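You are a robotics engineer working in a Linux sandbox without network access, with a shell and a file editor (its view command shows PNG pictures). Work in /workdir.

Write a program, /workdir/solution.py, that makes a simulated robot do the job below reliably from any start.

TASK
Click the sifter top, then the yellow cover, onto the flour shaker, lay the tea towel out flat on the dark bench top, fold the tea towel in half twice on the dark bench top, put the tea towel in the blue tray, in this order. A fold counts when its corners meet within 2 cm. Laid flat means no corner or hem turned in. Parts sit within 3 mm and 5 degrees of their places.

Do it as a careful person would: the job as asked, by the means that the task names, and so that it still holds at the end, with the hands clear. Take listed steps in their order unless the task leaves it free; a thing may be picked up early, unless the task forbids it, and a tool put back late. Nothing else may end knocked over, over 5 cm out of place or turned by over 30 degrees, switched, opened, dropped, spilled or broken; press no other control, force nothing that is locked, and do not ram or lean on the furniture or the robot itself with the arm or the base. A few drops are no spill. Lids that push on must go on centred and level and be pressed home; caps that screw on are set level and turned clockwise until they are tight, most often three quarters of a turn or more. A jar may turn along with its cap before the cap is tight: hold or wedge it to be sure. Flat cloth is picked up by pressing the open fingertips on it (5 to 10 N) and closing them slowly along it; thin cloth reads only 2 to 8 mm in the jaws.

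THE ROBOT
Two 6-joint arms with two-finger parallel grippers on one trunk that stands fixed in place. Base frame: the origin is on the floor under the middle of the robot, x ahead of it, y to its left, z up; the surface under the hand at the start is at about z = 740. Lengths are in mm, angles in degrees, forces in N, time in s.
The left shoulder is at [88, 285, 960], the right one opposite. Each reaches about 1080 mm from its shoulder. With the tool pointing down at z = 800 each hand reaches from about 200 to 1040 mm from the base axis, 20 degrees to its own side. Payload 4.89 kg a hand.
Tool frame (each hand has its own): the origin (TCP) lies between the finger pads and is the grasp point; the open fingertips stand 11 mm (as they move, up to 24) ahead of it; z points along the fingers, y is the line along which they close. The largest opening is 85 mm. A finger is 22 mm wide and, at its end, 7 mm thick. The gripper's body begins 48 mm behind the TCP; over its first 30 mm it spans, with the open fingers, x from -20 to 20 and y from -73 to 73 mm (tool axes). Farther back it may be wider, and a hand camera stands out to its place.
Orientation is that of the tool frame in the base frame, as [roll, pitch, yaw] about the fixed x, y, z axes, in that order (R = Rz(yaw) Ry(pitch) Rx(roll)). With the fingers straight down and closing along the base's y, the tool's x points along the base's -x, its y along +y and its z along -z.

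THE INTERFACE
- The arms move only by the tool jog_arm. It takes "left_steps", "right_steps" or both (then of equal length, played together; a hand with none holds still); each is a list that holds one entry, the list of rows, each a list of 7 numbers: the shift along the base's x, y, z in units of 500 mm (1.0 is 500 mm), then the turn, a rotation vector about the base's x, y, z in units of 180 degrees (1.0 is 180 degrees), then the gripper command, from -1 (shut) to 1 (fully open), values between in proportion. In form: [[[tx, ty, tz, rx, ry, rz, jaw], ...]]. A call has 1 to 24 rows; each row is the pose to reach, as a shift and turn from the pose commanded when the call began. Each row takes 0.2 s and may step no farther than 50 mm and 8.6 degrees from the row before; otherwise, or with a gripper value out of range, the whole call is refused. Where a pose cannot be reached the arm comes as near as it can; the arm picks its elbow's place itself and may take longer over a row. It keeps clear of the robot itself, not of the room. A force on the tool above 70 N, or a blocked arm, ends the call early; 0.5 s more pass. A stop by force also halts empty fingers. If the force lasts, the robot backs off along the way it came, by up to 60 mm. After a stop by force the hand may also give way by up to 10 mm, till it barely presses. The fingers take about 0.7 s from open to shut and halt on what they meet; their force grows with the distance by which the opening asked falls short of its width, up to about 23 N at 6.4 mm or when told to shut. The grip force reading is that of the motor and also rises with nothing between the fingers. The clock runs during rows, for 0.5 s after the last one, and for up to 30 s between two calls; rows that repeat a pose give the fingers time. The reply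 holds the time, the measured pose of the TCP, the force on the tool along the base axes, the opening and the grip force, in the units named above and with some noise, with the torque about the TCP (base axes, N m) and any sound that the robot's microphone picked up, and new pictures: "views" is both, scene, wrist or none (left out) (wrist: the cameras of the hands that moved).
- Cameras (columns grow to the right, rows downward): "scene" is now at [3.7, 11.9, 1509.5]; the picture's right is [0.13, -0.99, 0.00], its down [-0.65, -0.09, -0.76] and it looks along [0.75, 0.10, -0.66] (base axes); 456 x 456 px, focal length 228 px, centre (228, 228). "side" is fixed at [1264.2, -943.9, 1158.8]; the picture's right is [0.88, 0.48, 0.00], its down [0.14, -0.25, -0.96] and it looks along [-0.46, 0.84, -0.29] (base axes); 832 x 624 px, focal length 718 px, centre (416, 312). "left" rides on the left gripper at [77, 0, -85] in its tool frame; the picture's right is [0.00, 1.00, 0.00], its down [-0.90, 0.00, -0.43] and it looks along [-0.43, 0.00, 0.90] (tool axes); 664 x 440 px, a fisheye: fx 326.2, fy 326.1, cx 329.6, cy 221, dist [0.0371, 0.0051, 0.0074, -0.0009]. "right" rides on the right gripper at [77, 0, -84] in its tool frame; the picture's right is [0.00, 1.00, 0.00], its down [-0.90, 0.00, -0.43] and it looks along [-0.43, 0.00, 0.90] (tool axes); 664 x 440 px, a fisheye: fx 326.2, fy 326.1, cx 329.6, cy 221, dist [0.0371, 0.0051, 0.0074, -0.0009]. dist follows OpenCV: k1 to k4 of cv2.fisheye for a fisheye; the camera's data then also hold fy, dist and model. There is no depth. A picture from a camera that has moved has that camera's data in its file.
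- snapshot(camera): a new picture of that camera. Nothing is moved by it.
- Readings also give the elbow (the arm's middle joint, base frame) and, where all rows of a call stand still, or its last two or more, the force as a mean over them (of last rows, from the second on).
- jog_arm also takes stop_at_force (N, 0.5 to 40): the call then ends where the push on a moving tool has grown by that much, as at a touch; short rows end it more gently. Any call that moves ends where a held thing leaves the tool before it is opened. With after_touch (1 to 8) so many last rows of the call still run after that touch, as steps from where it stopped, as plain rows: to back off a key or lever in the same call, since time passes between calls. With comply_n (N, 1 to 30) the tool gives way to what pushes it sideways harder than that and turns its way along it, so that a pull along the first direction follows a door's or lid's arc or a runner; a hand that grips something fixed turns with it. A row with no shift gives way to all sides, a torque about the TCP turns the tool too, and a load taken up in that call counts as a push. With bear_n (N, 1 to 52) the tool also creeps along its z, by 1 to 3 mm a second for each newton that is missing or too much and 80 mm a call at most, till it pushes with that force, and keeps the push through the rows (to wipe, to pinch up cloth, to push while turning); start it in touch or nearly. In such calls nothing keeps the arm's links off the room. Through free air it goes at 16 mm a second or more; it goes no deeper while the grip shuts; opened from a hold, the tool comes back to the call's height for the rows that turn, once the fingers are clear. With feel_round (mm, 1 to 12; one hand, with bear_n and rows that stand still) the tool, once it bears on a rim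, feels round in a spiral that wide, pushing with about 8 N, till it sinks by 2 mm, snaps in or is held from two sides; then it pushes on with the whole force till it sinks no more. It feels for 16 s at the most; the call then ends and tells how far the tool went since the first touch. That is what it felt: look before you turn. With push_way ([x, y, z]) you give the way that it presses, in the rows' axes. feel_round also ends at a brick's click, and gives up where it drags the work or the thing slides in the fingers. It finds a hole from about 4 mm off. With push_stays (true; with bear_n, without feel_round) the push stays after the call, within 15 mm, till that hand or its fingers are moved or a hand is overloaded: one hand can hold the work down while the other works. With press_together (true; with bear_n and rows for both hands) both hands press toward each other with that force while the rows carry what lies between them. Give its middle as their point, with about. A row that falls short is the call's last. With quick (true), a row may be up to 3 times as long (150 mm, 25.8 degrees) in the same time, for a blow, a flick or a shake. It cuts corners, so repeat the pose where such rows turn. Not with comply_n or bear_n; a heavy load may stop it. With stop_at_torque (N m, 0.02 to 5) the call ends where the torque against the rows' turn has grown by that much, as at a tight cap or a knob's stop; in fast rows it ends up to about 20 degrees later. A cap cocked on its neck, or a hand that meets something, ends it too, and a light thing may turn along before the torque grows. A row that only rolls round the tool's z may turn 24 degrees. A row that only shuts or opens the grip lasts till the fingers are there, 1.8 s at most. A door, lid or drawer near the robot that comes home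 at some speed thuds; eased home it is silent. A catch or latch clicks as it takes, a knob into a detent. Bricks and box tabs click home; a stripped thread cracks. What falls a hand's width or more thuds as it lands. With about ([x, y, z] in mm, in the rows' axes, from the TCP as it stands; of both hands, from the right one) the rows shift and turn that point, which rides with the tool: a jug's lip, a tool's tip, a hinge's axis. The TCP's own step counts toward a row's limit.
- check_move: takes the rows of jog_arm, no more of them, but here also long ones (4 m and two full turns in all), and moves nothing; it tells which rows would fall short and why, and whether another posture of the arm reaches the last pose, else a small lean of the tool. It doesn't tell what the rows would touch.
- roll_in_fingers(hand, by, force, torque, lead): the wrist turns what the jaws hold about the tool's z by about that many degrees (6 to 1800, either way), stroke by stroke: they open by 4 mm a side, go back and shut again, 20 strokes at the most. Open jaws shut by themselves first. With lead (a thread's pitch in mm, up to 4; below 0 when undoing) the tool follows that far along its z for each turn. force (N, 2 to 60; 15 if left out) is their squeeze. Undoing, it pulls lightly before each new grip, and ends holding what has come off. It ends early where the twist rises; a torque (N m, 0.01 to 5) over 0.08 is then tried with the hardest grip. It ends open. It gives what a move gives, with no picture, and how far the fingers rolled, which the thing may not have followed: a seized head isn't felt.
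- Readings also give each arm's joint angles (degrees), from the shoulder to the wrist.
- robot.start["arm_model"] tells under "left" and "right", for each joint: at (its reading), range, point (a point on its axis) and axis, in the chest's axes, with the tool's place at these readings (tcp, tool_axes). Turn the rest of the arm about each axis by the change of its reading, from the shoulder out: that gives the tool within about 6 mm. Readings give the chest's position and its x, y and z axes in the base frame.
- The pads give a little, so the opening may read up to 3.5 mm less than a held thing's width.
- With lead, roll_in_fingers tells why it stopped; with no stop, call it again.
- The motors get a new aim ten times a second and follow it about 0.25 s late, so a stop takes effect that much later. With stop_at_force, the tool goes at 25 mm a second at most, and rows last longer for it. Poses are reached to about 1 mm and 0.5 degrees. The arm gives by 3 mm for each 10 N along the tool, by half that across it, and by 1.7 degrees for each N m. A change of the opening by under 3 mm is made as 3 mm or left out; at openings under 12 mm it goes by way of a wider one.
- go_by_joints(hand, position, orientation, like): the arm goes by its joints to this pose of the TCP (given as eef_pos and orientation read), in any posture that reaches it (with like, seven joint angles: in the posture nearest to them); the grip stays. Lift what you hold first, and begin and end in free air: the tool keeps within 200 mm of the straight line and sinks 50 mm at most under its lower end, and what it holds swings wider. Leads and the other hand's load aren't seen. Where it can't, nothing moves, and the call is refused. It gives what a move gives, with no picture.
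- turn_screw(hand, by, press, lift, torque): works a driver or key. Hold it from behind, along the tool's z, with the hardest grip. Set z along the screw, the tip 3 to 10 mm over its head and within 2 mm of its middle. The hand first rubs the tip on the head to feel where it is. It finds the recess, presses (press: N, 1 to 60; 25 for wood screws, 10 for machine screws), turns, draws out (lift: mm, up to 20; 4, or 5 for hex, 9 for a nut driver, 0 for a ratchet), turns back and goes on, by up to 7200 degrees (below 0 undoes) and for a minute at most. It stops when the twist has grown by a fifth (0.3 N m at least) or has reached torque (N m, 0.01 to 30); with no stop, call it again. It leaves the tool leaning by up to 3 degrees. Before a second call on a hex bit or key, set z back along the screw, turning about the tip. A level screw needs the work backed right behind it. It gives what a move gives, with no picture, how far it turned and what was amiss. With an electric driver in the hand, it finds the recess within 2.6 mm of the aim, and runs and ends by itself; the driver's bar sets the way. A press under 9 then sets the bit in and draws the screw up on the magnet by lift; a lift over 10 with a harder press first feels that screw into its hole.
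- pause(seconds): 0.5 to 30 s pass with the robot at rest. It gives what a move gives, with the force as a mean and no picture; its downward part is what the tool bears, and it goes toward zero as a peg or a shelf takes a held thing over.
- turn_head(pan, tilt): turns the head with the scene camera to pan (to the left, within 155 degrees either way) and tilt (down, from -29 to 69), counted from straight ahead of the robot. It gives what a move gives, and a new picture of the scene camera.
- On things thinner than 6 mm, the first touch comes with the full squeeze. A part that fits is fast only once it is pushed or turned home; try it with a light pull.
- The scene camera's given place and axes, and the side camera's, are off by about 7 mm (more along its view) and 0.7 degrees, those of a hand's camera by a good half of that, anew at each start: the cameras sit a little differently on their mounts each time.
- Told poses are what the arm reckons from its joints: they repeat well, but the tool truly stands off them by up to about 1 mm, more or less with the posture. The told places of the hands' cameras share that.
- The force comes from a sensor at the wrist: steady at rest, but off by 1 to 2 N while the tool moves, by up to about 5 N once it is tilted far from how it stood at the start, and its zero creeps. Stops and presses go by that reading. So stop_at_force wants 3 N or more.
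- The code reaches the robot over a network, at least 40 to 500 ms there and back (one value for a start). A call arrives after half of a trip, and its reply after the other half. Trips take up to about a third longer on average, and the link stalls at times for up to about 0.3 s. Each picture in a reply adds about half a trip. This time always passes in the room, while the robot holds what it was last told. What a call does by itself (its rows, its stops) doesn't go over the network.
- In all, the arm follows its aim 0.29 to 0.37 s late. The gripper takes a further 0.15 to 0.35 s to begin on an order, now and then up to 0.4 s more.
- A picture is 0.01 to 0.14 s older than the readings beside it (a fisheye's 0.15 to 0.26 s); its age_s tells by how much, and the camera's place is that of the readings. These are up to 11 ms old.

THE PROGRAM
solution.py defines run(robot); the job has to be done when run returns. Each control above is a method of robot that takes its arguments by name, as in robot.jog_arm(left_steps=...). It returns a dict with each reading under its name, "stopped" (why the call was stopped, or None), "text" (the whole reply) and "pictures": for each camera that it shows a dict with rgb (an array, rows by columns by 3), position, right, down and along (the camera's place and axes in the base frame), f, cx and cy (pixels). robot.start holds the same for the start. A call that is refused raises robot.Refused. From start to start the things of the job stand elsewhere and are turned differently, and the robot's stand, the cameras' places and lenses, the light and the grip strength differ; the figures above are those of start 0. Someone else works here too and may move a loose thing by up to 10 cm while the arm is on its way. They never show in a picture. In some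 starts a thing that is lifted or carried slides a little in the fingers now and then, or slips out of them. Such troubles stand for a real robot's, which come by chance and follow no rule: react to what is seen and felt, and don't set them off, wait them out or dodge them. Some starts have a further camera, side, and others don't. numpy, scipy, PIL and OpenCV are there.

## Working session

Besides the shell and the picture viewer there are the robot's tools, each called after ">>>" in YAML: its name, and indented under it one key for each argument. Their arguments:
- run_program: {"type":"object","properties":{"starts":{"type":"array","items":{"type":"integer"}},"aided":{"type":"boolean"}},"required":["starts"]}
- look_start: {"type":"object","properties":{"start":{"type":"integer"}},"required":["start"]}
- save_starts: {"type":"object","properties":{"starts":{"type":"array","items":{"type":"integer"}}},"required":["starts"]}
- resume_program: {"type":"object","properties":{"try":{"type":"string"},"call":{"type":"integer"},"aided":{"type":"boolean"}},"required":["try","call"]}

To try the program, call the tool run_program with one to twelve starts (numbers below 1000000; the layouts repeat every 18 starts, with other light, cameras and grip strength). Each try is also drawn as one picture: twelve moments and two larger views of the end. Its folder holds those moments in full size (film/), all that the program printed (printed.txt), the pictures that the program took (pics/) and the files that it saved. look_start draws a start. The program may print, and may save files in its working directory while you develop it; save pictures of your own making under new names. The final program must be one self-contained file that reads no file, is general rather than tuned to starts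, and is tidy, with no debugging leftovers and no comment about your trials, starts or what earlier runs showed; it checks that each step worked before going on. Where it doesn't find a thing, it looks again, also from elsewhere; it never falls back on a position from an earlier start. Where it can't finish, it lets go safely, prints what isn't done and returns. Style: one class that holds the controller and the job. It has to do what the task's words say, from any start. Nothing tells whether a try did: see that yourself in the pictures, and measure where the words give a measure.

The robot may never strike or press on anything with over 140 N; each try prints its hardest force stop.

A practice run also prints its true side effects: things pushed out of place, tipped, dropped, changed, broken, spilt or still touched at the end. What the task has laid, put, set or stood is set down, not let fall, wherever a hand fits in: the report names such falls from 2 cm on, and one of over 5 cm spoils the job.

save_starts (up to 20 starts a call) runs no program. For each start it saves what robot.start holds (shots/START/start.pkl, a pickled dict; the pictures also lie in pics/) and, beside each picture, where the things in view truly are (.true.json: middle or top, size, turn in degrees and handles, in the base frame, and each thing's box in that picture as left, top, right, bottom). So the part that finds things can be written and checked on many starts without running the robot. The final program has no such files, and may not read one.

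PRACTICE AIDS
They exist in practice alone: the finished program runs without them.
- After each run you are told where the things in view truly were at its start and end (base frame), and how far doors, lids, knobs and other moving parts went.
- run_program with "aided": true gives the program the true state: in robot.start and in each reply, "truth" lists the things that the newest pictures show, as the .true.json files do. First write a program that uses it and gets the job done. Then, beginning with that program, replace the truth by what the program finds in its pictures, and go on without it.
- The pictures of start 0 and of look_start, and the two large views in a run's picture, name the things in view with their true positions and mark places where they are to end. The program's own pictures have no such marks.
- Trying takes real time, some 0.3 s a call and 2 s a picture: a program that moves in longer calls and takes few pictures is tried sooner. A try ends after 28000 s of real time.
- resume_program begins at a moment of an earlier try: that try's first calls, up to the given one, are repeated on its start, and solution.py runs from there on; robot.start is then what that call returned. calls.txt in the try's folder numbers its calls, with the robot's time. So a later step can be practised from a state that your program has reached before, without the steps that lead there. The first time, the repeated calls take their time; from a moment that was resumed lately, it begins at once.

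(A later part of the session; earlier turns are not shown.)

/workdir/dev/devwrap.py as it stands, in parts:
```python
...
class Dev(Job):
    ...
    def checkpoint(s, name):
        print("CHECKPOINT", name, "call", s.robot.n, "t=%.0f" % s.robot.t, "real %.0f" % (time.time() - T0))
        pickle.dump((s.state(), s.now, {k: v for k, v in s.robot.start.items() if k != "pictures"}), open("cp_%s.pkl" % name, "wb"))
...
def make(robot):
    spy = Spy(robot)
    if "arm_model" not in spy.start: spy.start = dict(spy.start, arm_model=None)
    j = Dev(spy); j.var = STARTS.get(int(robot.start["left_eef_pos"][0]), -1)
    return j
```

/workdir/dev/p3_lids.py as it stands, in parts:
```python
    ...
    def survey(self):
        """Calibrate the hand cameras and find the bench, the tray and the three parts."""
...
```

```bash
cd /workdir && ls dev runs && cat dev/p0_head.py dev/p1_motion.py
```

```text
dev:
base.py
cal_test.py
devwrap.py
e1.py
e2.py
e3.py
e4.py
e5.py
e6.py
e7.py
geo.py
mk.sh
mont.py
p0_head.py
p1_motion.py
p2_vision.py
p3_lids.py
r1.py
t1.py
t2.py

runs:
002_start0
003_start0
004_start0
005_start0
006_start0
007_start0
008_start1
008_start10
008_start15
008_start4
008_start7
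008_start8
"""Cap the flour shaker, then lay out, fold and put away the tea towel.

Lengths are in mm, angles in degrees, forces in N, all in the robot's base frame.
"""
import itertools

import cv2
import numpy as np
from scipy.optimize import least_squares
from scipy.spatial.transform import Rotation

LEFT, RIGHT = HANDS = ("left", "right")
UP = np.array([0.0, 0.0, 1.0])
OPEN = 85.0                 # widest opening of the jaws
REACH_OF_TIPS = 24.0        # shut fingertips ahead of the TCP
BENCH_Z = 740.0
SILL_Z = 1045.0             # top of the window sill along the bench's left end
TRAY_HEIGHT = 30.0

# Round parts: size, and the brightness profile (radius, weight) across the edge of the top face.
PARTS = {
    "shaker": dict(height=88.0, radius=27.5, edge=((23.0, -0.5), (24.8, 1.0), (26.8, -0.5))),
    "sifter": dict(height=22.0, radius=30.0, edge=((21.3, 0.5), (23.2, -1.0), (25.2, 0.5))),
    "cover": dict(height=14.0, radius=27.5, edge=((26.0, 1.0), (28.4, -1.0))),
}
SEATED_TOP = {"sifter": 98.0, "cover": 102.0}   # height of the shaker with this lid clicked on
TOWEL_SHORT, TOWEL_LONG = 318.0, 425.0


def heading(degrees):
    """Level unit vector that points so many degrees to the left of straight ahead."""
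    return np.array([np.cos(np.radians(degrees)), np.sin(np.radians(degrees)), 0.0])


def bearing(vector):
    return float(np.degrees(np.arctan2(vector[1], vector[0])))


def unit(vector):
    return np.asarray(vector, float) / max(np.linalg.norm(vector), 1e-9)


def at(point, height):
    """The point so high over the bench."""
    return np.array([point[0], point[1], BENCH_Z + height])


def fingers_down(yaw=0.0, lean=0.0, toward=None):
    """Tool pointing down, its camera looking along `yaw`, its tips leaning `toward` a bearing."""
    axis = np.cross(heading(yaw if toward is None else toward), UP)
    return Rotation.from_rotvec(np.radians(lean) * axis) * Rotation.from_euler("xyz", [180, 0, 180 + yaw], degrees=True)


def tip_reach(opening):
    """The fingertips swing back as the jaws open."""
    return REACH_OF_TIPS - 0.9 * (57.0 - np.sqrt(57.0 ** 2 - (opening / 2 - 4.6) ** 2))


def hand_spheres(opening):
    """Fingers, knuckles, body, camera and plug of a hand as rows of x, y, z, radius in tool axes."""
    pairs = [(opening / 2 + 4, tip_reach(opening) - 10, 12), (opening / 2 + 10, -20, 18), (50, -62, 24)]
    return np.array([(0, side * y, z, r) for y, z, r in pairs for side in (-1, 1)]
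                    + [(0, 0, -90, 42), (0, 0, -140, 45), (84, 0, -90, 24), (-52, 0, -105, 28)])


def camera_axes(picture):
    return np.array([picture["right"], picture["down"], picture["along"]], float)


def fisheye_gain(picture, angle):
    return 1 + sum(k * angle ** (2 * n + 2) for n, k in enumerate(picture["dist"]))


def to_pixels(picture, points):
    """Where points show in a hand camera's picture."""
    local = (np.asarray(points) - picture["position"]) @ camera_axes(picture).T
    radius = np.maximum(np.hypot(local[..., 0], local[..., 1]), 1e-6)
    angle = np.arctan2(radius, local[..., 2])
    scale = angle * fisheye_gain(picture, angle) / radius
    return np.stack([picture["cx"] + picture["f"] * scale * local[..., 0],
                     picture["cy"] + picture["fy"] * scale * local[..., 1]], -1)


def to_plane(picture, pixels, z):
    """Where the rays through pixels of a hand camera meet the level plane at z."""
    offset = (pixels - [picture["cx"], picture["cy"]]) / [picture["f"], picture["fy"]]
    radius = angle = np.maximum(np.linalg.norm(offset, axis=1), 1e-9)
    for _ in range(6):
        angle = radius / fisheye_gain(picture, angle)
    rays = np.c_[offset * (np.sin(angle) / radius)[:, None], np.cos(angle)] @ camera_axes(picture)
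    return picture["position"] + rays * ((z - picture["position"][2]) / rays[:, 2:])


def remounted(picture, error):
    """The picture with its camera shifted (mm) and turned (mrad) in its own axes."""
    axes = camera_axes(picture)
    right, down, along = Rotation.from_rotvec(error[3:] / 1000).as_matrix() @ axes
    return dict(picture, position=picture["position"] + error[:3] @ axes, right=right, down=down, along=along)


def plan_view(picture, box, height=0.0, step=1.0):
    """Log colours of the plane so high over the bench (rows along x, columns along y), and where it is in view."""
    x, y = np.meshgrid(np.arange(box[0], box[1], step), np.arange(box[2], box[3], step), indexing="ij")
    pixels = to_pixels(picture, np.stack([x, y, np.full_like(x, BENCH_Z + height)], -1)).astype(np.float32)
    u, v = pixels[..., 0], pixels[..., 1]
    colours = cv2.remap(np.log(picture["rgb"].astype(np.float32) + 5), u, v, cv2.INTER_LINEAR)
    seen = (u > 25) & (u < picture["rgb"].shape[1] - 25) & (v > 1) & (v < picture["clear_rows"])
    return colours, seen


def disc(radius):
    return cv2.getStructuringElement(cv2.MORPH_ELLIPSE, (2 * int(radius) + 1,) * 2)


def disc_mean(image, radius):
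    kernel = disc(radius).astype(np.float32)
    return cv2.filter2D(image.astype(np.float32), -1, kernel / kernel.sum())


def outlines(mask):
    """Outer contours of a plan view's mask as arrays of row, column; the largest first."""
    found = cv2.findContours(mask.astype(np.uint8), cv2.RETR_EXTERNAL, cv2.CHAIN_APPROX_NONE)[0]
    return [c[:, 0, ::-1].astype(np.float32) for c in sorted(found, key=cv2.contourArea, reverse=True)]


class Job:
    """The controller and the job. A step that goes wrong raises RuntimeError and is tried afresh."""

    def __init__(self, robot):
        self.robot = robot
        self.now = robot.start
        self.model = robot.start["arm_model"]
        self.aim = {hand: self.pose(hand) for hand in HANDS}
        self.jaw = {hand: OPEN for hand in HANDS}
        self.held = {}                                  # hand -> least opening while it has its load
        self.mount_error = {hand: np.zeros(6) for hand in HANDS}
        self.front = self.left_end = None               # the bench's edges
        self.tray = None                                # corners of the tray's rim
        self.places = {}                                # part -> where it was last seen
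        self.lids_on = []
        self.shaker_home = None                         # set while the shaker stands aside

    # ---------------------------------------------------------------- motion

    def pose(self, hand):
        return (np.array(self.now[hand + "_eef_pos"], float),
                Rotation.from_euler("xyz", self.now[hand + "_orientation"], degrees=True))

    def opening(self, hand):
        return self.now[hand + "_gripper_width"]

    def play(self, rows, **options):
        """Run rows of (position, rotation, opening) for each hand; True unless the robot stopped early."""
        count = max(map(len, rows.values()))
        for first in range(0, count, 24):
            chunk = {hand: [way[min(i, len(way) - 1)] for i in range(first, min(first + 24, count))]
                     for hand, way in rows.items()}
            steps = {}
            for hand, way in chunk.items():
                origin, turn = self.aim[hand]
                steps[hand + "_steps"] = [[[*map(float, (p - origin) / 500),
                                            *map(float, (r * turn.inv()).as_rotvec() / np.pi),
                                            float(np.clip(2 * jaw / OPEN - 1, -1, 1))] for p, r, jaw in way]]
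            self.now = self.robot.jog_arm(**steps, **options)
            stopped = self.now["stopped"]
            for hand, way in chunk.items():
                position, rotation, self.jaw[hand] = way[-1]
                true_position, true_rotation = self.pose(hand)
                arrived = (np.linalg.norm(true_position - position) < 8
                           and (true_rotation * rotation.inv()).magnitude() < 0.06)
                keep = arrived and not stopped and "bear_n" not in options
                self.aim[hand] = (position, rotation) if keep else (true_position, true_rotation)
            for hand, least in list(self.held.items()):
                if self.opening(hand) < least:
                    del self.held[hand]
                    raise RuntimeError(f"the {hand} hand lost its load")
            if stopped:
                if "stop_at_force" not in options:
                    raise RuntimeError(stopped)
                return False
        return True

    def move(self, ways, step=45.0, rest=0, **options):
        """Lead each hand through its waypoints (position, rotation, opening); what is left out stays."""
        ways = {hand: way if isinstance(way, list) else [way] for hand, way in ways.items()}
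        last = {hand: (*self.aim[hand], self.jaw[hand]) for hand in ways}
        rows = {hand: [] for hand in ways}
        for index in range(max(map(len, ways.values()))):
            goal, count = {}, 1
            for hand, way in ways.items():
                given = (*way[min(index, len(way) - 1)], None, None)
                position, rotation, jaw = (old if new is None else new for old, new in zip(last[hand], given))
                goal[hand] = (np.asarray(position, float), rotation, jaw)
                count = max(count, np.linalg.norm(position - last[hand][0]) / step,
                            np.degrees((rotation * last[hand][1].inv()).magnitude()) / 8.3)
            count = int(np.ceil(count))
            for hand in ways:
                (p0, r0, _), (p1, r1, jaw) = last[hand], goal[hand]
                turn = (r1 * r0.inv()).as_rotvec()
                rows[hand] += [(p0 + (p1 - p0) * i / count, Rotation.from_rotvec(turn * i / count) * r0, jaw)
                               for i in range(1, count + 1)]
            last = goal
        finished = self.play({hand: way + way[-1:] * rest for hand, way in rows.items()}, **options)
        if finished and rest and not options:
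            self.aim.update({hand: self.pose(hand) for hand in ways})
        return finished

    def travel(self, goals, height=0.0, rest=1):
        """Go to the goals by way of at least this height over the bench."""
        ways = {}
        for hand, (position, rotation, *jaw) in goals.items():
            here = self.aim[hand][0]
            ways[hand] = [(at(here, max(height, here[2] - BENCH_Z)),),
                          (at(position, max(height, position[2] - BENCH_Z)), rotation, *jaw), (position,)]
        self.move(ways, rest=rest)

    def set_jaws(self, openings, **options):
        """Step each hand's jaws through the openings and wait until they stand still."""
        self.play({hand: [(*self.aim[hand], jaw) for jaw in steps] for hand, steps in openings.items()}, **options)
        for _ in range(4):
            moving = [hand for hand in openings if self.opening(hand) > self.jaw[hand] + 4
                      and self.now[hand + "_grasp_force"] < 12 or self.opening(hand) < self.jaw[hand] - 6]
            if not moving:
                break
            self.play({hand: [(*self.aim[hand], self.jaw[hand])] for hand in moving})

    def let_go(self, openings):
        for hand in openings:
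            self.held.pop(hand, None)
        self.set_jaws({hand: [jaw] for hand, jaw in openings.items()})

    def joints_for(self, hand, position, rotation):
        """Places of the arm's joints with the tool at this pose, or None if it is out of easy reach."""
        model = self.model[hand]
        limits = np.array(model["range"], float).T + [[8], [-8]]
        limits[:, 2] = 0
        chest = np.array(self.robot.start["chest position"])
        angles = np.array(self.now[hand + "_joint angles"], float)
        for _ in range(30):
            turn, shift, points, axes = np.eye(3), np.zeros(3), [], []
            for point, axis, change in zip(model["point"], model["axis"], np.radians(angles - model["at"])):
                points.append(turn @ point + shift)
                axes.append(turn @ axis)
                swing = cv2.Rodrigues(axes[-1] * change)[0]
                turn, shift = swing @ turn, swing @ (shift - points[-1]) + points[-1]
            tcp, tool = turn @ model["tcp"] + shift, turn @ np.transpose(model["tool_axes"])
            miss = np.r_[position - chest - tcp, 300 * Rotation.from_matrix(rotation.as_matrix() @ tool.T).as_rotvec()]
            if np.linalg.norm(miss) < 1:
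                return np.array(points) + chest
            jacobian = np.vstack([np.cross(axes, tcp - np.array(points)).T, 300 * np.transpose(axes)])
            change = np.degrees(jacobian.T @ np.linalg.solve(jacobian @ jacobian.T + 25 * np.eye(6), miss))
            angles = np.clip(angles + change * min(1, 25 / np.abs(change).max()), *limits)
        return None

    def reaches(self, hand, position, rotation):
        """Whether the arm gets there with its elbow and wrist clear of the window sill."""
        joints = self.joints_for(hand, position, rotation)
        return joints is not None and all(y < self.left_end - 68 or z > SILL_Z + 70 for _, y, z in joints[3:])

    def leaning_to_reach(self, hand, position, yaw, least=0.0, toward=None):
        """The most upright tool at this yaw that reaches the position; it leans outward unless told otherwise."""
        if toward is None:
            toward = bearing(position - self.model[hand]["point"][0])
        for lean in np.arange(least, 61, 4):
            rotation = fingers_down(yaw, lean, toward)
            if self.reaches(hand, position, rotation):
                return rotation
        raise RuntimeError(f"{np.round(position)} is out of the {hand} hand's reach")

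    def clearance(self, position, rotation, opening, ignore=()):
        """Least gap between the hand at this pose and the round parts."""
        spheres = hand_spheres(opening)
        centres = position + rotation.apply(spheres[:, :3])
        gaps = [100.0]
        for name, place in self.places.items():
            if name not in ignore:
                beside = np.linalg.norm(centres[:, :2] - place[:2], axis=1) - 30
                above = centres[:, 2] - BENCH_Z - self.height_of(name)
                gaps.append((np.hypot(np.maximum(beside, 0), np.maximum(above, 0)) - spheres[:, 3]).min())
        return min(gaps)
```

```bash
cd /workdir && cat dev/p2_vision.py dev/p3_lids.py
```

```text
    # ---------------------------------------------------------------- seeing

    def picture(self, hand, reply=None):
        """A picture of the hand's camera, corrected for its mount, with the rows that the fingers leave clear."""
        reply = reply or self.robot.snapshot(camera=hand)
        picture = remounted(reply["pictures"][hand], self.mount_error[hand])
        position, rotation = self.pose(hand)
        tips = position + rotation.apply([15, 0, tip_reach(self.opening(hand)) + 3])
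        return dict(picture, clear_rows=to_pixels(picture, tips)[1] - 4, hand=hand)

    def against_wood(self, picture, box, height=0.0, step=1.0):
        """Plan view in log ratios to the bench's own colour, as red, green, blue and where it is in view."""
        x, y = picture["position"][:2]
        around = (max(x - 250, 600), x + 300, y - 400, y + 400)
        colours, seen = plan_view(picture, around, step=6.0)
        colours = colours[seen]
        warmth, redness = colours[:, 0] - colours[:, 2], colours[:, 0] - colours[:, 1]
        brown = colours[(warmth > 0.02) & (warmth < 0.5) & (redness > 0.04) & (redness < 0.35)]
        if len(brown) < 50:
            raise RuntimeError("the bench is not in view")
        wood = np.median(brown[brown[:, 1] <= np.percentile(brown[:, 1], 70)], axis=0)
        colours, seen = plan_view(picture, box, height, step)
        return (*np.moveaxis(colours - wood, -1, 0), seen)

    def grain_matches(self, first, second, size=56, slack=20):
        """Pixels in two pictures that show the same patches of wood grain."""
        middle = (first["position"] + second["position"]) / 2
        box = (600, 980, middle[1] - 300, middle[1] + 300)
        grain, usable = [], True
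        for picture in (first, second):
            red, green, blue, seen = self.against_wood(picture, box)
            usable = usable & seen & (np.abs(green) < 0.45) & (np.abs(red - blue) < 0.22)
            colours = np.dstack([red, green, blue])
            grain.append(cv2.GaussianBlur(colours, (0, 0), 1.5) - cv2.GaussianBlur(colours, (0, 0), 6))
        pairs = []
        for i, j in itertools.product(*(range(slack, n - size - slack, size // 2) for n in usable.shape)):
            if not usable[i - 4:i + size + 4, j - 4:j + size + 4].all():
                continue
            fit = cv2.matchTemplate(grain[1][i - slack:i + size + slack, j - slack:j + size + slack],
                                    grain[0][i:i + size, j:j + size], cv2.TM_CCOEFF_NORMED)
            u, v = np.unravel_index(fit.argmax(), fit.shape)
            if fit[u, v] > 0.5 and 0 < min(u, v) and max(u, v) < 2 * slack:
                fine = [(a - c) / (2 * (a - 2 * b + c)) for a, b, c in (fit[u - 1:u + 2, v], fit[u, v - 1:v + 2])]
                point = at((box[0] + i + size / 2, box[2] + j + size / 2), 0)
                pairs.append((point, point + [u + fine[0] - slack, v + fine[1] - slack, 0]))
        pairs = np.reshape(pairs, (-1, 2, 3))
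        return to_pixels(first, pairs[:, 0]), to_pixels(second, pairs[:, 1])

    def calibrate(self, pictures):
        """Find how the hand cameras sit on their mounts, so that the wood grain agrees between the pictures."""
        links = [(a, b, *self.grain_matches(a, b)) for a, b in itertools.combinations(pictures, 2)]

        def misfit(errors):
            error = dict(zip(HANDS, errors.reshape(2, 6)))
            gaps = [to_plane(remounted(a, error[a["hand"]]), in_a, BENCH_Z)
                    - to_plane(remounted(b, error[b["hand"]]), in_b, BENCH_Z) for a, b, in_a, in_b in links if len(in_a)]
            return np.concatenate([gap[:, :2].ravel() for gap in gaps] + [0.05 * errors])

        errors = least_squares(misfit, np.zeros(12), loss="soft_l1").x
        errors = least_squares(misfit, errors, loss="cauchy", f_scale=0.7).x
        self.mount_error = dict(zip(HANDS, errors.reshape(2, 6)))
        return [remounted(picture, self.mount_error[picture["hand"]]) for picture in pictures]

    def find_bench(self, picture):
        """The front edge and the left end are where the brown of the wood ends."""
        box = (540, 900, 150, 900)
        red, _, blue, seen = self.against_wood(picture, box)
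        warmth = np.where(seen, np.clip(red - blue, -0.3, 0.1), np.nan)

        def steepest_rise(profile):
            rise = np.nan_to_num(np.convolve(profile, np.r_[np.ones(6), -np.ones(6)], "valid"))
            return int(rise.argmax()) + 5.5

        self.front = box[0] + steepest_rise(np.ma.masked_invalid(warmth[:140, :400]).mean(1).filled(np.nan))
        self.left_end = box[3] - 1 - steepest_rise(np.ma.masked_invalid(warmth[80:, :400:-1]).mean(0).filled(np.nan))

    def find_tray(self, picture):
        """Note the corners of the tray's rim if the whole of it is in view."""
        box = (self.front - 40, self.front + 520, picture["position"][1] - 380, picture["position"][1] + 380)
        red, _, blue, seen = self.against_wood(picture, box, TRAY_HEIGHT, 2.0)
        on_bench = np.arange(len(red))[:, None] * 2.0 > 40
        mask = cv2.morphologyEx((seen & on_bench & (blue - red > 0.45)).astype(np.uint8), cv2.MORPH_OPEN, disc(2))
        for outline in outlines(mask)[:1]:
            rectangle = cv2.minAreaRect(outline * 2.0)
            if 215 < min(rectangle[1]) < 260 and 280 < max(rectangle[1]) < 325:
                self.tray = cv2.boxPoints(rectangle).astype(float) + [box[0], box[2]]
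                return True
        return False

    def height_of(self, name):
        return SEATED_TOP[self.lids_on[-1]] if name == "shaker" and self.lids_on else PARTS[name]["height"]

    def face_of(self, name):
        """The part whose top face shows from above."""
        return self.lids_on[-1] if name == "shaker" and self.lids_on else name

    def spot_part(self, name, pictures):
        """Rough place of a part: a disc of its colour on which the pictures agree at its height."""
        step, face = 2.0, self.face_of(name)
        box = (self.front - 10, self.front + 480, self.tray[:, 1].min(), self.left_end)
        x, y = np.meshgrid(np.arange(box[0], box[1], step), np.arange(box[2], box[3], step), indexing="ij")
        scores = []
        for picture in pictures:
            red, green, blue, seen = self.against_wood(picture, box, self.height_of(name), step)
            if face == "cover":
                score = disc_mean((red + green) / 2 - blue > 0.4, 22 / step)
            else:
                steel = (blue - red > 0.08) & (green > 0.25) if face == "sifter" else (blue - red > 0.22) & (green < 0.4)
                score = disc_mean(steel, 20 / step) - 0.7 * (disc_mean(steel, 48 / step) - 0.4).clip(0) \
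                    - 20 * disc_mean(red - green > 0.3, 30 / step)
            scores.append(np.where(disc_mean(seen, 20 / step) > 0.9, score, np.nan))
        score = np.nan_to_num(np.fmin.reduce(scores)) + 0.05 * np.isfinite(scores).sum(0)
        score[(x < self.front + 10) | (y > self.left_end - 20)] = 0
        for other, place in self.places.items():
            if other != name:
                score[np.hypot(x - place[0], y - place[1]) < 45] = 0
        best = cv2.GaussianBlur(score.astype(np.float32), (0, 0), 2).argmax()
        return at((x.flat[best], y.flat[best]), 0) if score.flat[best] > 0.55 else None

    def fit_rim(self, picture, face, near, height, slack=12.0):
        """Exact middle of a part's top face close to a place, or None if its edge does not show there."""
        angles = np.radians(np.arange(0, 360, 5))
        ring = np.c_[np.cos(angles), np.sin(angles), np.zeros_like(angles)]
        grey = np.log(picture["rgb"][..., :2].mean(-1, dtype=np.float32) + 5)
        centre = at(near, height)
        for span, step in ((slack, 1.0), (1.2, 0.2)):
            ticks = np.arange(-span, span + step / 2, step)
            centres = centre + np.array([(dx, dy, 0) for dx in ticks for dy in ticks])
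            contrast = 0
            for radius, weight in PARTS[face]["edge"]:
                pixels = to_pixels(picture, centres[:, None] + radius * ring).astype(np.float32)
                contrast = contrast + weight * cv2.remap(grey, pixels[..., 0], pixels[..., 1], cv2.INTER_CUBIC)
            best = np.tanh(contrast / (0.5 if face == "cover" else 0.2)).mean(1).argmax()
            centre, support = centres[best], (contrast[best] > 0.015).mean()
        return at(centre, 0) if support > 0.72 else None

    # ---------------------------------------------------------------- the bench and the shaker

    def right_rest(self):
        """Pose from which the right hand sees the tray and is out of the left hand's way."""
        y = -260.0 if self.tray is None else self.tray[:, 1].mean() - 40
        return at((745, y), 350), fingers_down(15), OPEN

    def survey(self):
        """Calibrate the hand cameras and find the bench, the tray and the three parts."""
        pictures = [self.picture(hand, self.robot.start) for hand in HANDS]
        self.move({LEFT: (at((720, 430), 370), fingers_down(), OPEN),
                   RIGHT: (at((730, -40), 270), fingers_down(75), OPEN)}, rest=1)
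        pictures += [self.picture(hand) for hand in HANDS]
        self.move({LEFT: (at((780, 330), 260), fingers_down(-80)), RIGHT: self.right_rest()}, rest=1)
        pictures += [self.picture(hand) for hand in HANDS]
        self.move({LEFT: (at((770, 260), 380), fingers_down())}, rest=1)
        pictures = self.calibrate(pictures + [self.picture(LEFT)])
        self.find_bench(pictures[2])
        if not self.find_tray(pictures[5]):
            self.search_tray()
        for name in ("cover", "shaker", "sifter"):
            self.note_place(name, self.spot_part(name, pictures[2::4]))

    def search_tray(self):
        position, rotation, jaw = self.right_rest()
        for shift in ((0, 0, 0), (40, 90, 20), (-50, 60, 50), (40, -90, 20), (-50, -60, 50), (80, 0, 30)):
            goal = position + shift
            self.travel({RIGHT: (goal, self.leaning_to_reach(RIGHT, goal, 15), jaw)}, 150)
            if self.find_tray(self.picture(RIGHT)):
                return
        raise RuntimeError("the tray is not to be seen")

    def note_place(self, name, place):
        if place is None:
            self.places.pop(name, None)
        else:
            self.places[name] = place

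    def search_parts(self, attempt):
        """Look over the bench afresh, from other places each time."""
        x = (740, 800, 700)[attempt % 3]
        pictures = []
        for y in (self.left_end - 250, self.left_end - (430, 400, 600)[attempt % 3]):
            self.travel({LEFT: (at((x, y), 340), self.leaning_to_reach(LEFT, at((x, y), 340), 0))}, 180)
            pictures.append(self.picture(LEFT))
        loose = [name for name in ("cover", "shaker", "sifter") if name not in self.lids_on and name != self.carried()]
        self.places = {}
        for name in loose:
            self.note_place(name, self.spot_part(name, pictures))

    def carried(self):
        return self.in_hand if LEFT in self.held else None

    def locate(self, name, yaw=0.0):
        """Exact place of a part, seen from close above it."""
        for attempt in range(4):
            if name in self.places:
                over = at(self.places[name] + 25 * heading(yaw), 175)
                self.travel({LEFT: (over, self.leaning_to_reach(LEFT, over, yaw))}, 150)
                picture = self.picture(LEFT)
                place = self.fit_rim(picture, self.face_of(name), self.places[name], self.height_of(name))
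                if place is not None:
                    self.places[name] = place
                    return place
            self.search_parts(attempt)
        raise RuntimeError(f"the {name} is not to be seen")

    def choose_grip(self, stations, opening, ignore):
        """Yaw and lean of the left hand that suit all the TCP stations: in reach and clear of the other parts."""
        best, least = None, np.inf
        for lean in (0, 8, -8, 16, -16, 22, -22, 28, -28):
            for yaw in range(-120, 121, 15):
                rotation = fingers_down(yaw, lean)
                gap = min(self.clearance(station, rotation, opening, ignore) for station in stations)
                cost = abs(lean) + 0.03 * abs(yaw) + 3 * max(0, 18 - gap)
                if cost < least and all(self.reaches(LEFT, station + lift * UP, rotation)
                                        for station in stations for lift in (0, 70)):
                    best, least = (yaw, lean), cost
        if best is None:
            raise RuntimeError("no grip is in reach")
        return best

    def take_part(self, name, tip_height, goal):
        """Grip a part with the fingertips so high over the bench; gives the TCP's offset from its foot."""
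        width = 2 * PARTS["sifter" if name == "shaker" and self.lids_on else name]["radius"]
        wide = width + 18
        for _ in range(3):
            place = self.locate(name)
            stations = [at(place, tip_height + tip_reach(width)), goal + (tip_height + tip_reach(width)) * UP]
            yaw, lean = self.choose_grip(stations, wide, (name,) if name == "shaker" else (name, None))
            rotation = fingers_down(yaw, lean)
            tilt = np.radians(abs(lean))
            offset = (tip_height + 11 * np.sin(tilt)) * UP - rotation.apply([0, 0, tip_reach(width)])
            offset[:2] -= 4 * np.tan(np.radians(lean)) * -heading(yaw)[:2] * 0
            self.travel({LEFT: (place + offset + 75 * UP, rotation, wide)}, 150)
            again = self.fit_rim(self.picture(LEFT), self.face_of(name), place, self.height_of(name), 6.0)
            if again is None:
                continue
            self.places[name] = place = again
            self.move({LEFT: (place + offset + 25 * UP,)}, step=30)
            if not self.move({LEFT: (place + offset,)}, step=13, rest=1, stop_at_force=8):
                continue
            self.set_jaws({LEFT: [0]})
            if abs(self.opening(LEFT) - width + 1.5) < 3.5:
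                self.held[LEFT], self.in_hand = width - 8, name
                return self.pose(LEFT)[0] - place
            self.let_go({LEFT: wide})
        raise RuntimeError(f"the {name} could not be gripped")

    def click_on(self, name):
        """Carry a lid to the shaker and press it home."""
        seat = SEATED_TOP[name] - PARTS[name]["height"]
        shaker = self.locate("shaker")
        offset = self.take_part(name, 3.0, shaker + seat * UP)
        del self.places[name]
        rotation = self.aim[LEFT][1]
        yaw = bearing(np.cross(rotation.apply([0, 1, 0]), UP))
        over = shaker + offset + (self.height_of("shaker") + 35) * UP
        self.travel({LEFT: (over + 45 * heading(yaw), rotation)}, over[2] - BENCH_Z)
        again = self.fit_rim(self.picture(LEFT), self.face_of("shaker"), shaker, self.height_of("shaker"))
        print("again", again, shaker)
        if again is not None:
            shaker = self.places["shaker"] = again
        self.move({LEFT: [(shaker + offset + (self.height_of("shaker") + 25) * UP,),
                          (shaker + offset + (self.height_of("shaker") + 4) * UP,)]}, step=30, rest=1)
        self.picture(LEFT)
        self.move({LEFT: (shaker + offset + (seat - 8) * UP,)}, step=3, stop_at_force=5)
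        print("touch foot", self.pose(LEFT)[0] - offset - shaker, self.now["left_wrist_force"])
        for force in (10, 20, 30):
            self.move({LEFT: (None,)}, rest=2, bear_n=force, push_way=[0, 0, -1])
            print(force, "foot", self.pose(LEFT)[0] - offset - shaker, self.now["left_wrist_force"],
                  [l for l in self.now["text"].split("\n") if "ound" in l or "click" in l or "heard" in l])
        self.let_go({LEFT: 78})
        self.move({LEFT: (self.aim[LEFT][0] + 45 * UP,)}, rest=1)
        self.picture(LEFT)
        self.lids_on.append(name)
        self.move({LEFT: (shaker + (SEATED_TOP[name] + 36) * UP, None, 0)}, rest=4)
        self.move({LEFT: (shaker + (SEATED_TOP[name] + 10) * UP,)}, step=3, stop_at_force=5)
        for force in (5, 30, 5):
            self.move({LEFT: (None,)}, rest=2, bear_n=force, push_way=[0, 0, -1])
            print(force, "tip", self.pose(LEFT)[0] - shaker, self.now["left_wrist_force"],
                  [l for l in self.now["text"].split("\n") if "ound" in l or "click" in l or "heard" in l])
        self.move({LEFT: (self.aim[LEFT][0] + 45 * UP, None, OPEN)}, rest=1)
        self.picture(LEFT)
```

```bash
cd /workdir && cat dev/devwrap.py dev/r1.py dev/t2.py dev/mk.sh; cat dev/t1.py | head -40
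```

```text
import pickle, time, traceback, sys
np.set_printoptions(precision=1, suppress=True, linewidth=200)
T0 = time.time()
STARTS = {552:0,527:1,537:2,553:3,331:4,575:5,529:6,523:7,307:8,522:9,633:10,534:11,639:12,618:13,334:14,492:15,461:16,623:17}
class Spy:
    def __init__(s, robot):
        s.robot = robot; s.start = robot.start; s.Refused = robot.Refused; s.n = 0; s.truth = {}; s.t = robot.start.get("t", 0)
        s.note(robot.start); s.log = open("log.txt", "w")
    def note(s, r):
        for x in r.get("truth") or []: s.truth[x["name"]] = x
    def __getattr__(s, name):
        f = getattr(s.robot, name)
        def call(**kw):
            r = f(**kw); s.n += 1; s.note(r); s.t = r.get("t", s.t)
            fr = [x.name for x in traceback.extract_stack()[:-1] if x.filename.endswith("solution.py") and x.name not in ("run", "play", "move", "call", "work")]
            if name != "snapshot":
                extra = [l for l in r["text"].split("\n") if not l.startswith(("left_", "right_", "t:", "chest", "head", "left joints", "right joints", "stops so", "hardest"))]
                print(s.n, "t=%.1f" % s.t, ">".join(fr[-3:]), {k: v for k, v in kw.items() if "steps" not in k}, *[f"| {h[0]} {r[h+'_eef_pos']} F{r[h+'_wrist_force']} w{r[h+'_gripper_width']} g{r[h+'_grasp_force']}" for h in HANDS if h + "_steps" in kw], extra or "", file=s.log, flush=True)
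            else: print(s.n, "snapshot", kw, ">".join(fr[-3:]), file=s.log, flush=True)
            return r
        return call
class Dev(Job):
    def picture(s, hand, reply=None):
        p = super().picture(hand, reply)
        who = [x.name for x in traceback.extract_stack()[:-1]][-1]
        tag = "%03d_%s_%s" % (s.robot.n, hand[0], who)
        pickle.dump(dict(pic=p, truth=dict(s.robot.truth), state=s.state(), pose=s.pose(hand)), open(tag + ".pkl", "wb"))
        s.last_tag = tag
        return p
    def state(s): return {k: v for k, v in s.__dict__.items() if k not in ("robot", "now")}
    def checkpoint(s, name):
        print("CHECKPOINT", name, "call", s.robot.n, "t=%.0f" % s.robot.t, "real %.0f" % (time.time() - T0))
        pickle.dump((s.state(), s.now, {k: v for k, v in s.robot.start.items() if k != "pictures"}), open("cp_%s.pkl" % name, "wb"))
    def restore(s, path):
        st, now, start = pickle.load(open(path, "rb")); s.__dict__.update(st); s.now = now; s.robot.start = start
def make(robot):
    spy = Spy(robot)
    if "arm_model" not in spy.start: spy.start = dict(spy.start, arm_model=None)
    j = Dev(spy); j.var = STARTS.get(int(robot.start["left_eef_pos"][0]), -1)
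    return j
def run(robot):
    j = make(robot)
    j.survey()
    T = j.robot.truth
    print(j.mount_error, j.front, j.left_end, j.tray.mean(0), j.places, time.process_time())
    for n in ("sifter", "cover"):
        j.click_on(n)
        print({k: (v["centre"], v["tilt"]) for k, v in T.items() if k in ("sifter top", "shaker cover", "flour shaker")})
    j.checkpoint("lids")
import sys; sys.path.insert(0,'/workdir')
import solution as S, pickle, numpy as np, time
from t1 import X, load
from geo import start
class R: pass
for s in (1,4,7,8,10,15):
    r=R(); r.start=start(s); j=S.Job(r); j.mount_error['left']=np.array(X[s])
    def pic(n,h='left'):
        d=load(f'008_start{s}',n); j.now=d['r']; return j.picture(h,{'pictures':{h:d['pic']}})
    T=load(f'008_start{s}','v1')['truth']
    t=time.time()
    v0,v1=pic('v0'),pic('v1'); j.find_bench(v0); ok=j.find_tray(j.picture('right',r.start) if 0 else pic('vr','right'))
    print(s,j.front,j.left_end,ok,None if j.tray is None else j.tray.mean(0),v0['clear_rows'])
    if j.tray is None: j.tray=np.array([[600,-300.]])
    for name,tn,n in (('cover','shaker cover','n0_0'),('shaker','flour shaker','n2_0'),('sifter','sifter top','n1_0')):
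        p=j.spot_part(name,[v0,v1]); j.note_place(name,p); c=np.array(T[tn]['centre'])
        q=None if p is None else j.fit_rim(pic(n),name,p,S.PARTS[name]['height'])
        print('   ',name,None if p is None else (p-c)[:2],None if q is None else (q-c)[:2], j.choose_grip([S.at(c,22)],78,(name,)) if name!='shaker' else '')
    print('   t',time.time()-t)
#!/bin/bash
cd /workdir/dev; cat "$@" > /workdir/solution.py; python3 -m py_compile /workdir/solution.py && echo ok
from cal_test import *
X={1:[-0.5,-7,-1.6,2.4,7.9,-5.4],4:[-3.8,-0.1,0,-4.9,.5,-.2],7:[-1.8,6.1,1.9,-6.5,1,-1.1],8:[-2.8,.3,8.9,-5.3,-1.7,-.1],10:[.5,0,-3.1,-1.5,-6.9,5.8],15:[-3,1.5,-9.5,6.6,-4,-7.3]}
if __name__=='__main__':
  rows=[]
  for s in (1,7,10,15):
    row=[]
    for n,name,z in (('n0_0','shaker cover',754),('n1_0','sifter top',762),('v0','sifter top',762),('n2_0','flour shaker',828),('n2_1','flour shaker',828),('v0','flour shaker',828)):
        d=load(f'008_start{s}',n); c=d['truth'][name]['centre']
        o=ortho(fixed(d['pic'],np.array(X[s])),c[0]-45,c[0]+45,c[1]-45,c[1]+45,z,0.3)
        for r in (20,25,30): 
            for a in range(0,360,30): cv2.circle(o,(int(150+r/0.3*np.cos(np.radians(a))),int(150+r/0.3*np.sin(np.radians(a)))),1,(0,255,0),-1)
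        row.append(o[:,:,::-1])
    rows.append(np.hstack(row))
  cv2.imwrite('../tmp/a.png',np.vstack(rows))
```

```bash
cd /workdir/dev && cat > r0.py <<'EOF'
def run(robot):
    j = make(robot)
    try:
        j.survey()
    except Exception as e:
        traceback.print_exc()
    print(j.mount_error, j.front, j.left_end, None if j.tray is None else j.tray.mean(0), j.places, time.process_time())
    j.checkpoint("survey")
EOF
./mk.sh p0_head.py p1_motion.py p2_vision.py p3_lids.py devwrap.py r0.py; free -m; nproc; cat geo.py | head -60
```

```text
ok
               total        used        free      shared  buff/cache   available
Mem:            3984         256        3790          13         121        3727
Swap:              0           0           0
2
import numpy as np, cv2, pickle, json
from scipy.spatial.transform import Rotation as Rot
np.set_printoptions(precision=1, suppress=True, linewidth=200)
def rays(pic, uv):
    uv=np.asarray(uv,float).reshape(-1,2)
    x=(uv[:,0]-pic['cx'])/pic['f']; y=(uv[:,1]-pic['cy'])/pic.get('fy',pic['f'])
    if pic.get('model')=='fisheye':
        rd=np.maximum(np.hypot(x,y),1e-9); k=pic['dist']; th=rd.copy()
        for _ in range(8): th=rd/(1+k[0]*th**2+k[1]*th**4+k[2]*th**6+k[3]*th**8)
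        d=np.stack([x/rd*np.sin(th),y/rd*np.sin(th),np.cos(th)],1)
    else:
        d=np.stack([x,y,np.ones_like(x)],1); d/=np.linalg.norm(d,axis=1)[:,None]
    return d@np.array([pic['right'],pic['down'],pic['along']])
def project(pic,P):
    P=np.asarray(P,float); sh=P.shape[:-1]
    c=(P.reshape(-1,3)-pic['position'])@np.array([pic['right'],pic['down'],pic['along']]).T
    if pic.get('model')=='fisheye':
        r=np.maximum(np.hypot(c[:,0],c[:,1]),1e-9); th=np.arctan2(r,c[:,2]); k=pic['dist']
        s=th*(1+k[0]*th**2+k[1]*th**4+k[2]*th**6+k[3]*th**8)/r
    else: s=1/np.maximum(c[:,2],1e-6)
    return np.stack([pic['cx']+pic['f']*c[:,0]*s,pic['cy']+pic.get('fy',pic['f'])*c[:,1]*s],1).reshape(*sh,2)
def on_plane(pic,uv,z,axis=2):
    d=rays(pic,uv); return pic['position']+d*((z-pic['position'][axis])/d[:,axis])[:,None]
def tri(obs):
    A=np.zeros((3,3)); b=np.zeros(3)
    for pic,uv in obs:
        d=rays(pic,uv)[0]; M=np.eye(3)-np.outer(d,d); A+=M; b+=M@pic['position']
    return np.linalg.solve(A,b)
def ortho(pic,x0,x1,y0,y1,z=740,res=1.0):
    xs=np.arange(x1,x0,-res); ys=np.arange(y1,y0,-res)
    X,Y=np.meshgrid(xs,ys,indexing='ij'); uv=project(pic,np.stack([X,Y,np.full_like(X,z)],-1)).astype(np.float32)
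    return cv2.remap(pic['rgb'],uv[...,0],uv[...,1],cv2.INTER_CUBIC)
def start(s): return pickle.load(open(f'/workdir/shots/{s}/start.pkl','rb'))
def truth(s):
    T={}
    for c in start(s)['pictures']:
        for t in json.load(open(f'/workdir/shots/{s}/pics/000_{c}.true.json'))['things']: T[t['name']]=t
    return T
def fk(m,q,chest=(0,0,960)):
    R=np.eye(3); t=np.zeros(3); pts=[]; axs=[]
    for i in range(7):
        p=R@m['point'][i]+t; a=R@np.array(m['axis'][i]); pts.append(p+chest); axs.append(a)
        Q=Rot.from_rotvec(a*np.radians(q[i]-m['at'][i])).as_matrix()
        R=Q@R; t=Q@(t-p)+p
    return np.array(pts),np.array(axs),R@m['tcp']+t+chest,R@np.array(m['tool_axes']).T
def ik(m,p,R,q0):
    q=np.array(q0,float)
    for _ in range(100):
        pts,axs,t,Rt=fk(m,q)
        e=np.r_[p-t,300*Rot.from_matrix(R@Rt.T).as_rotvec()]
        if np.linalg.norm(e)<0.05: break
        J=np.vstack([np.cross(axs,t-pts).T,300*axs.T])
        dq=np.degrees(J.T@np.linalg.solve(J@J.T+25*np.eye(6),e)); q+=dq*min(1,15/np.abs(dq).max())
        q=np.clip(q,*np.array(m['range']).T)
    return q,np.linalg.norm(e)
```

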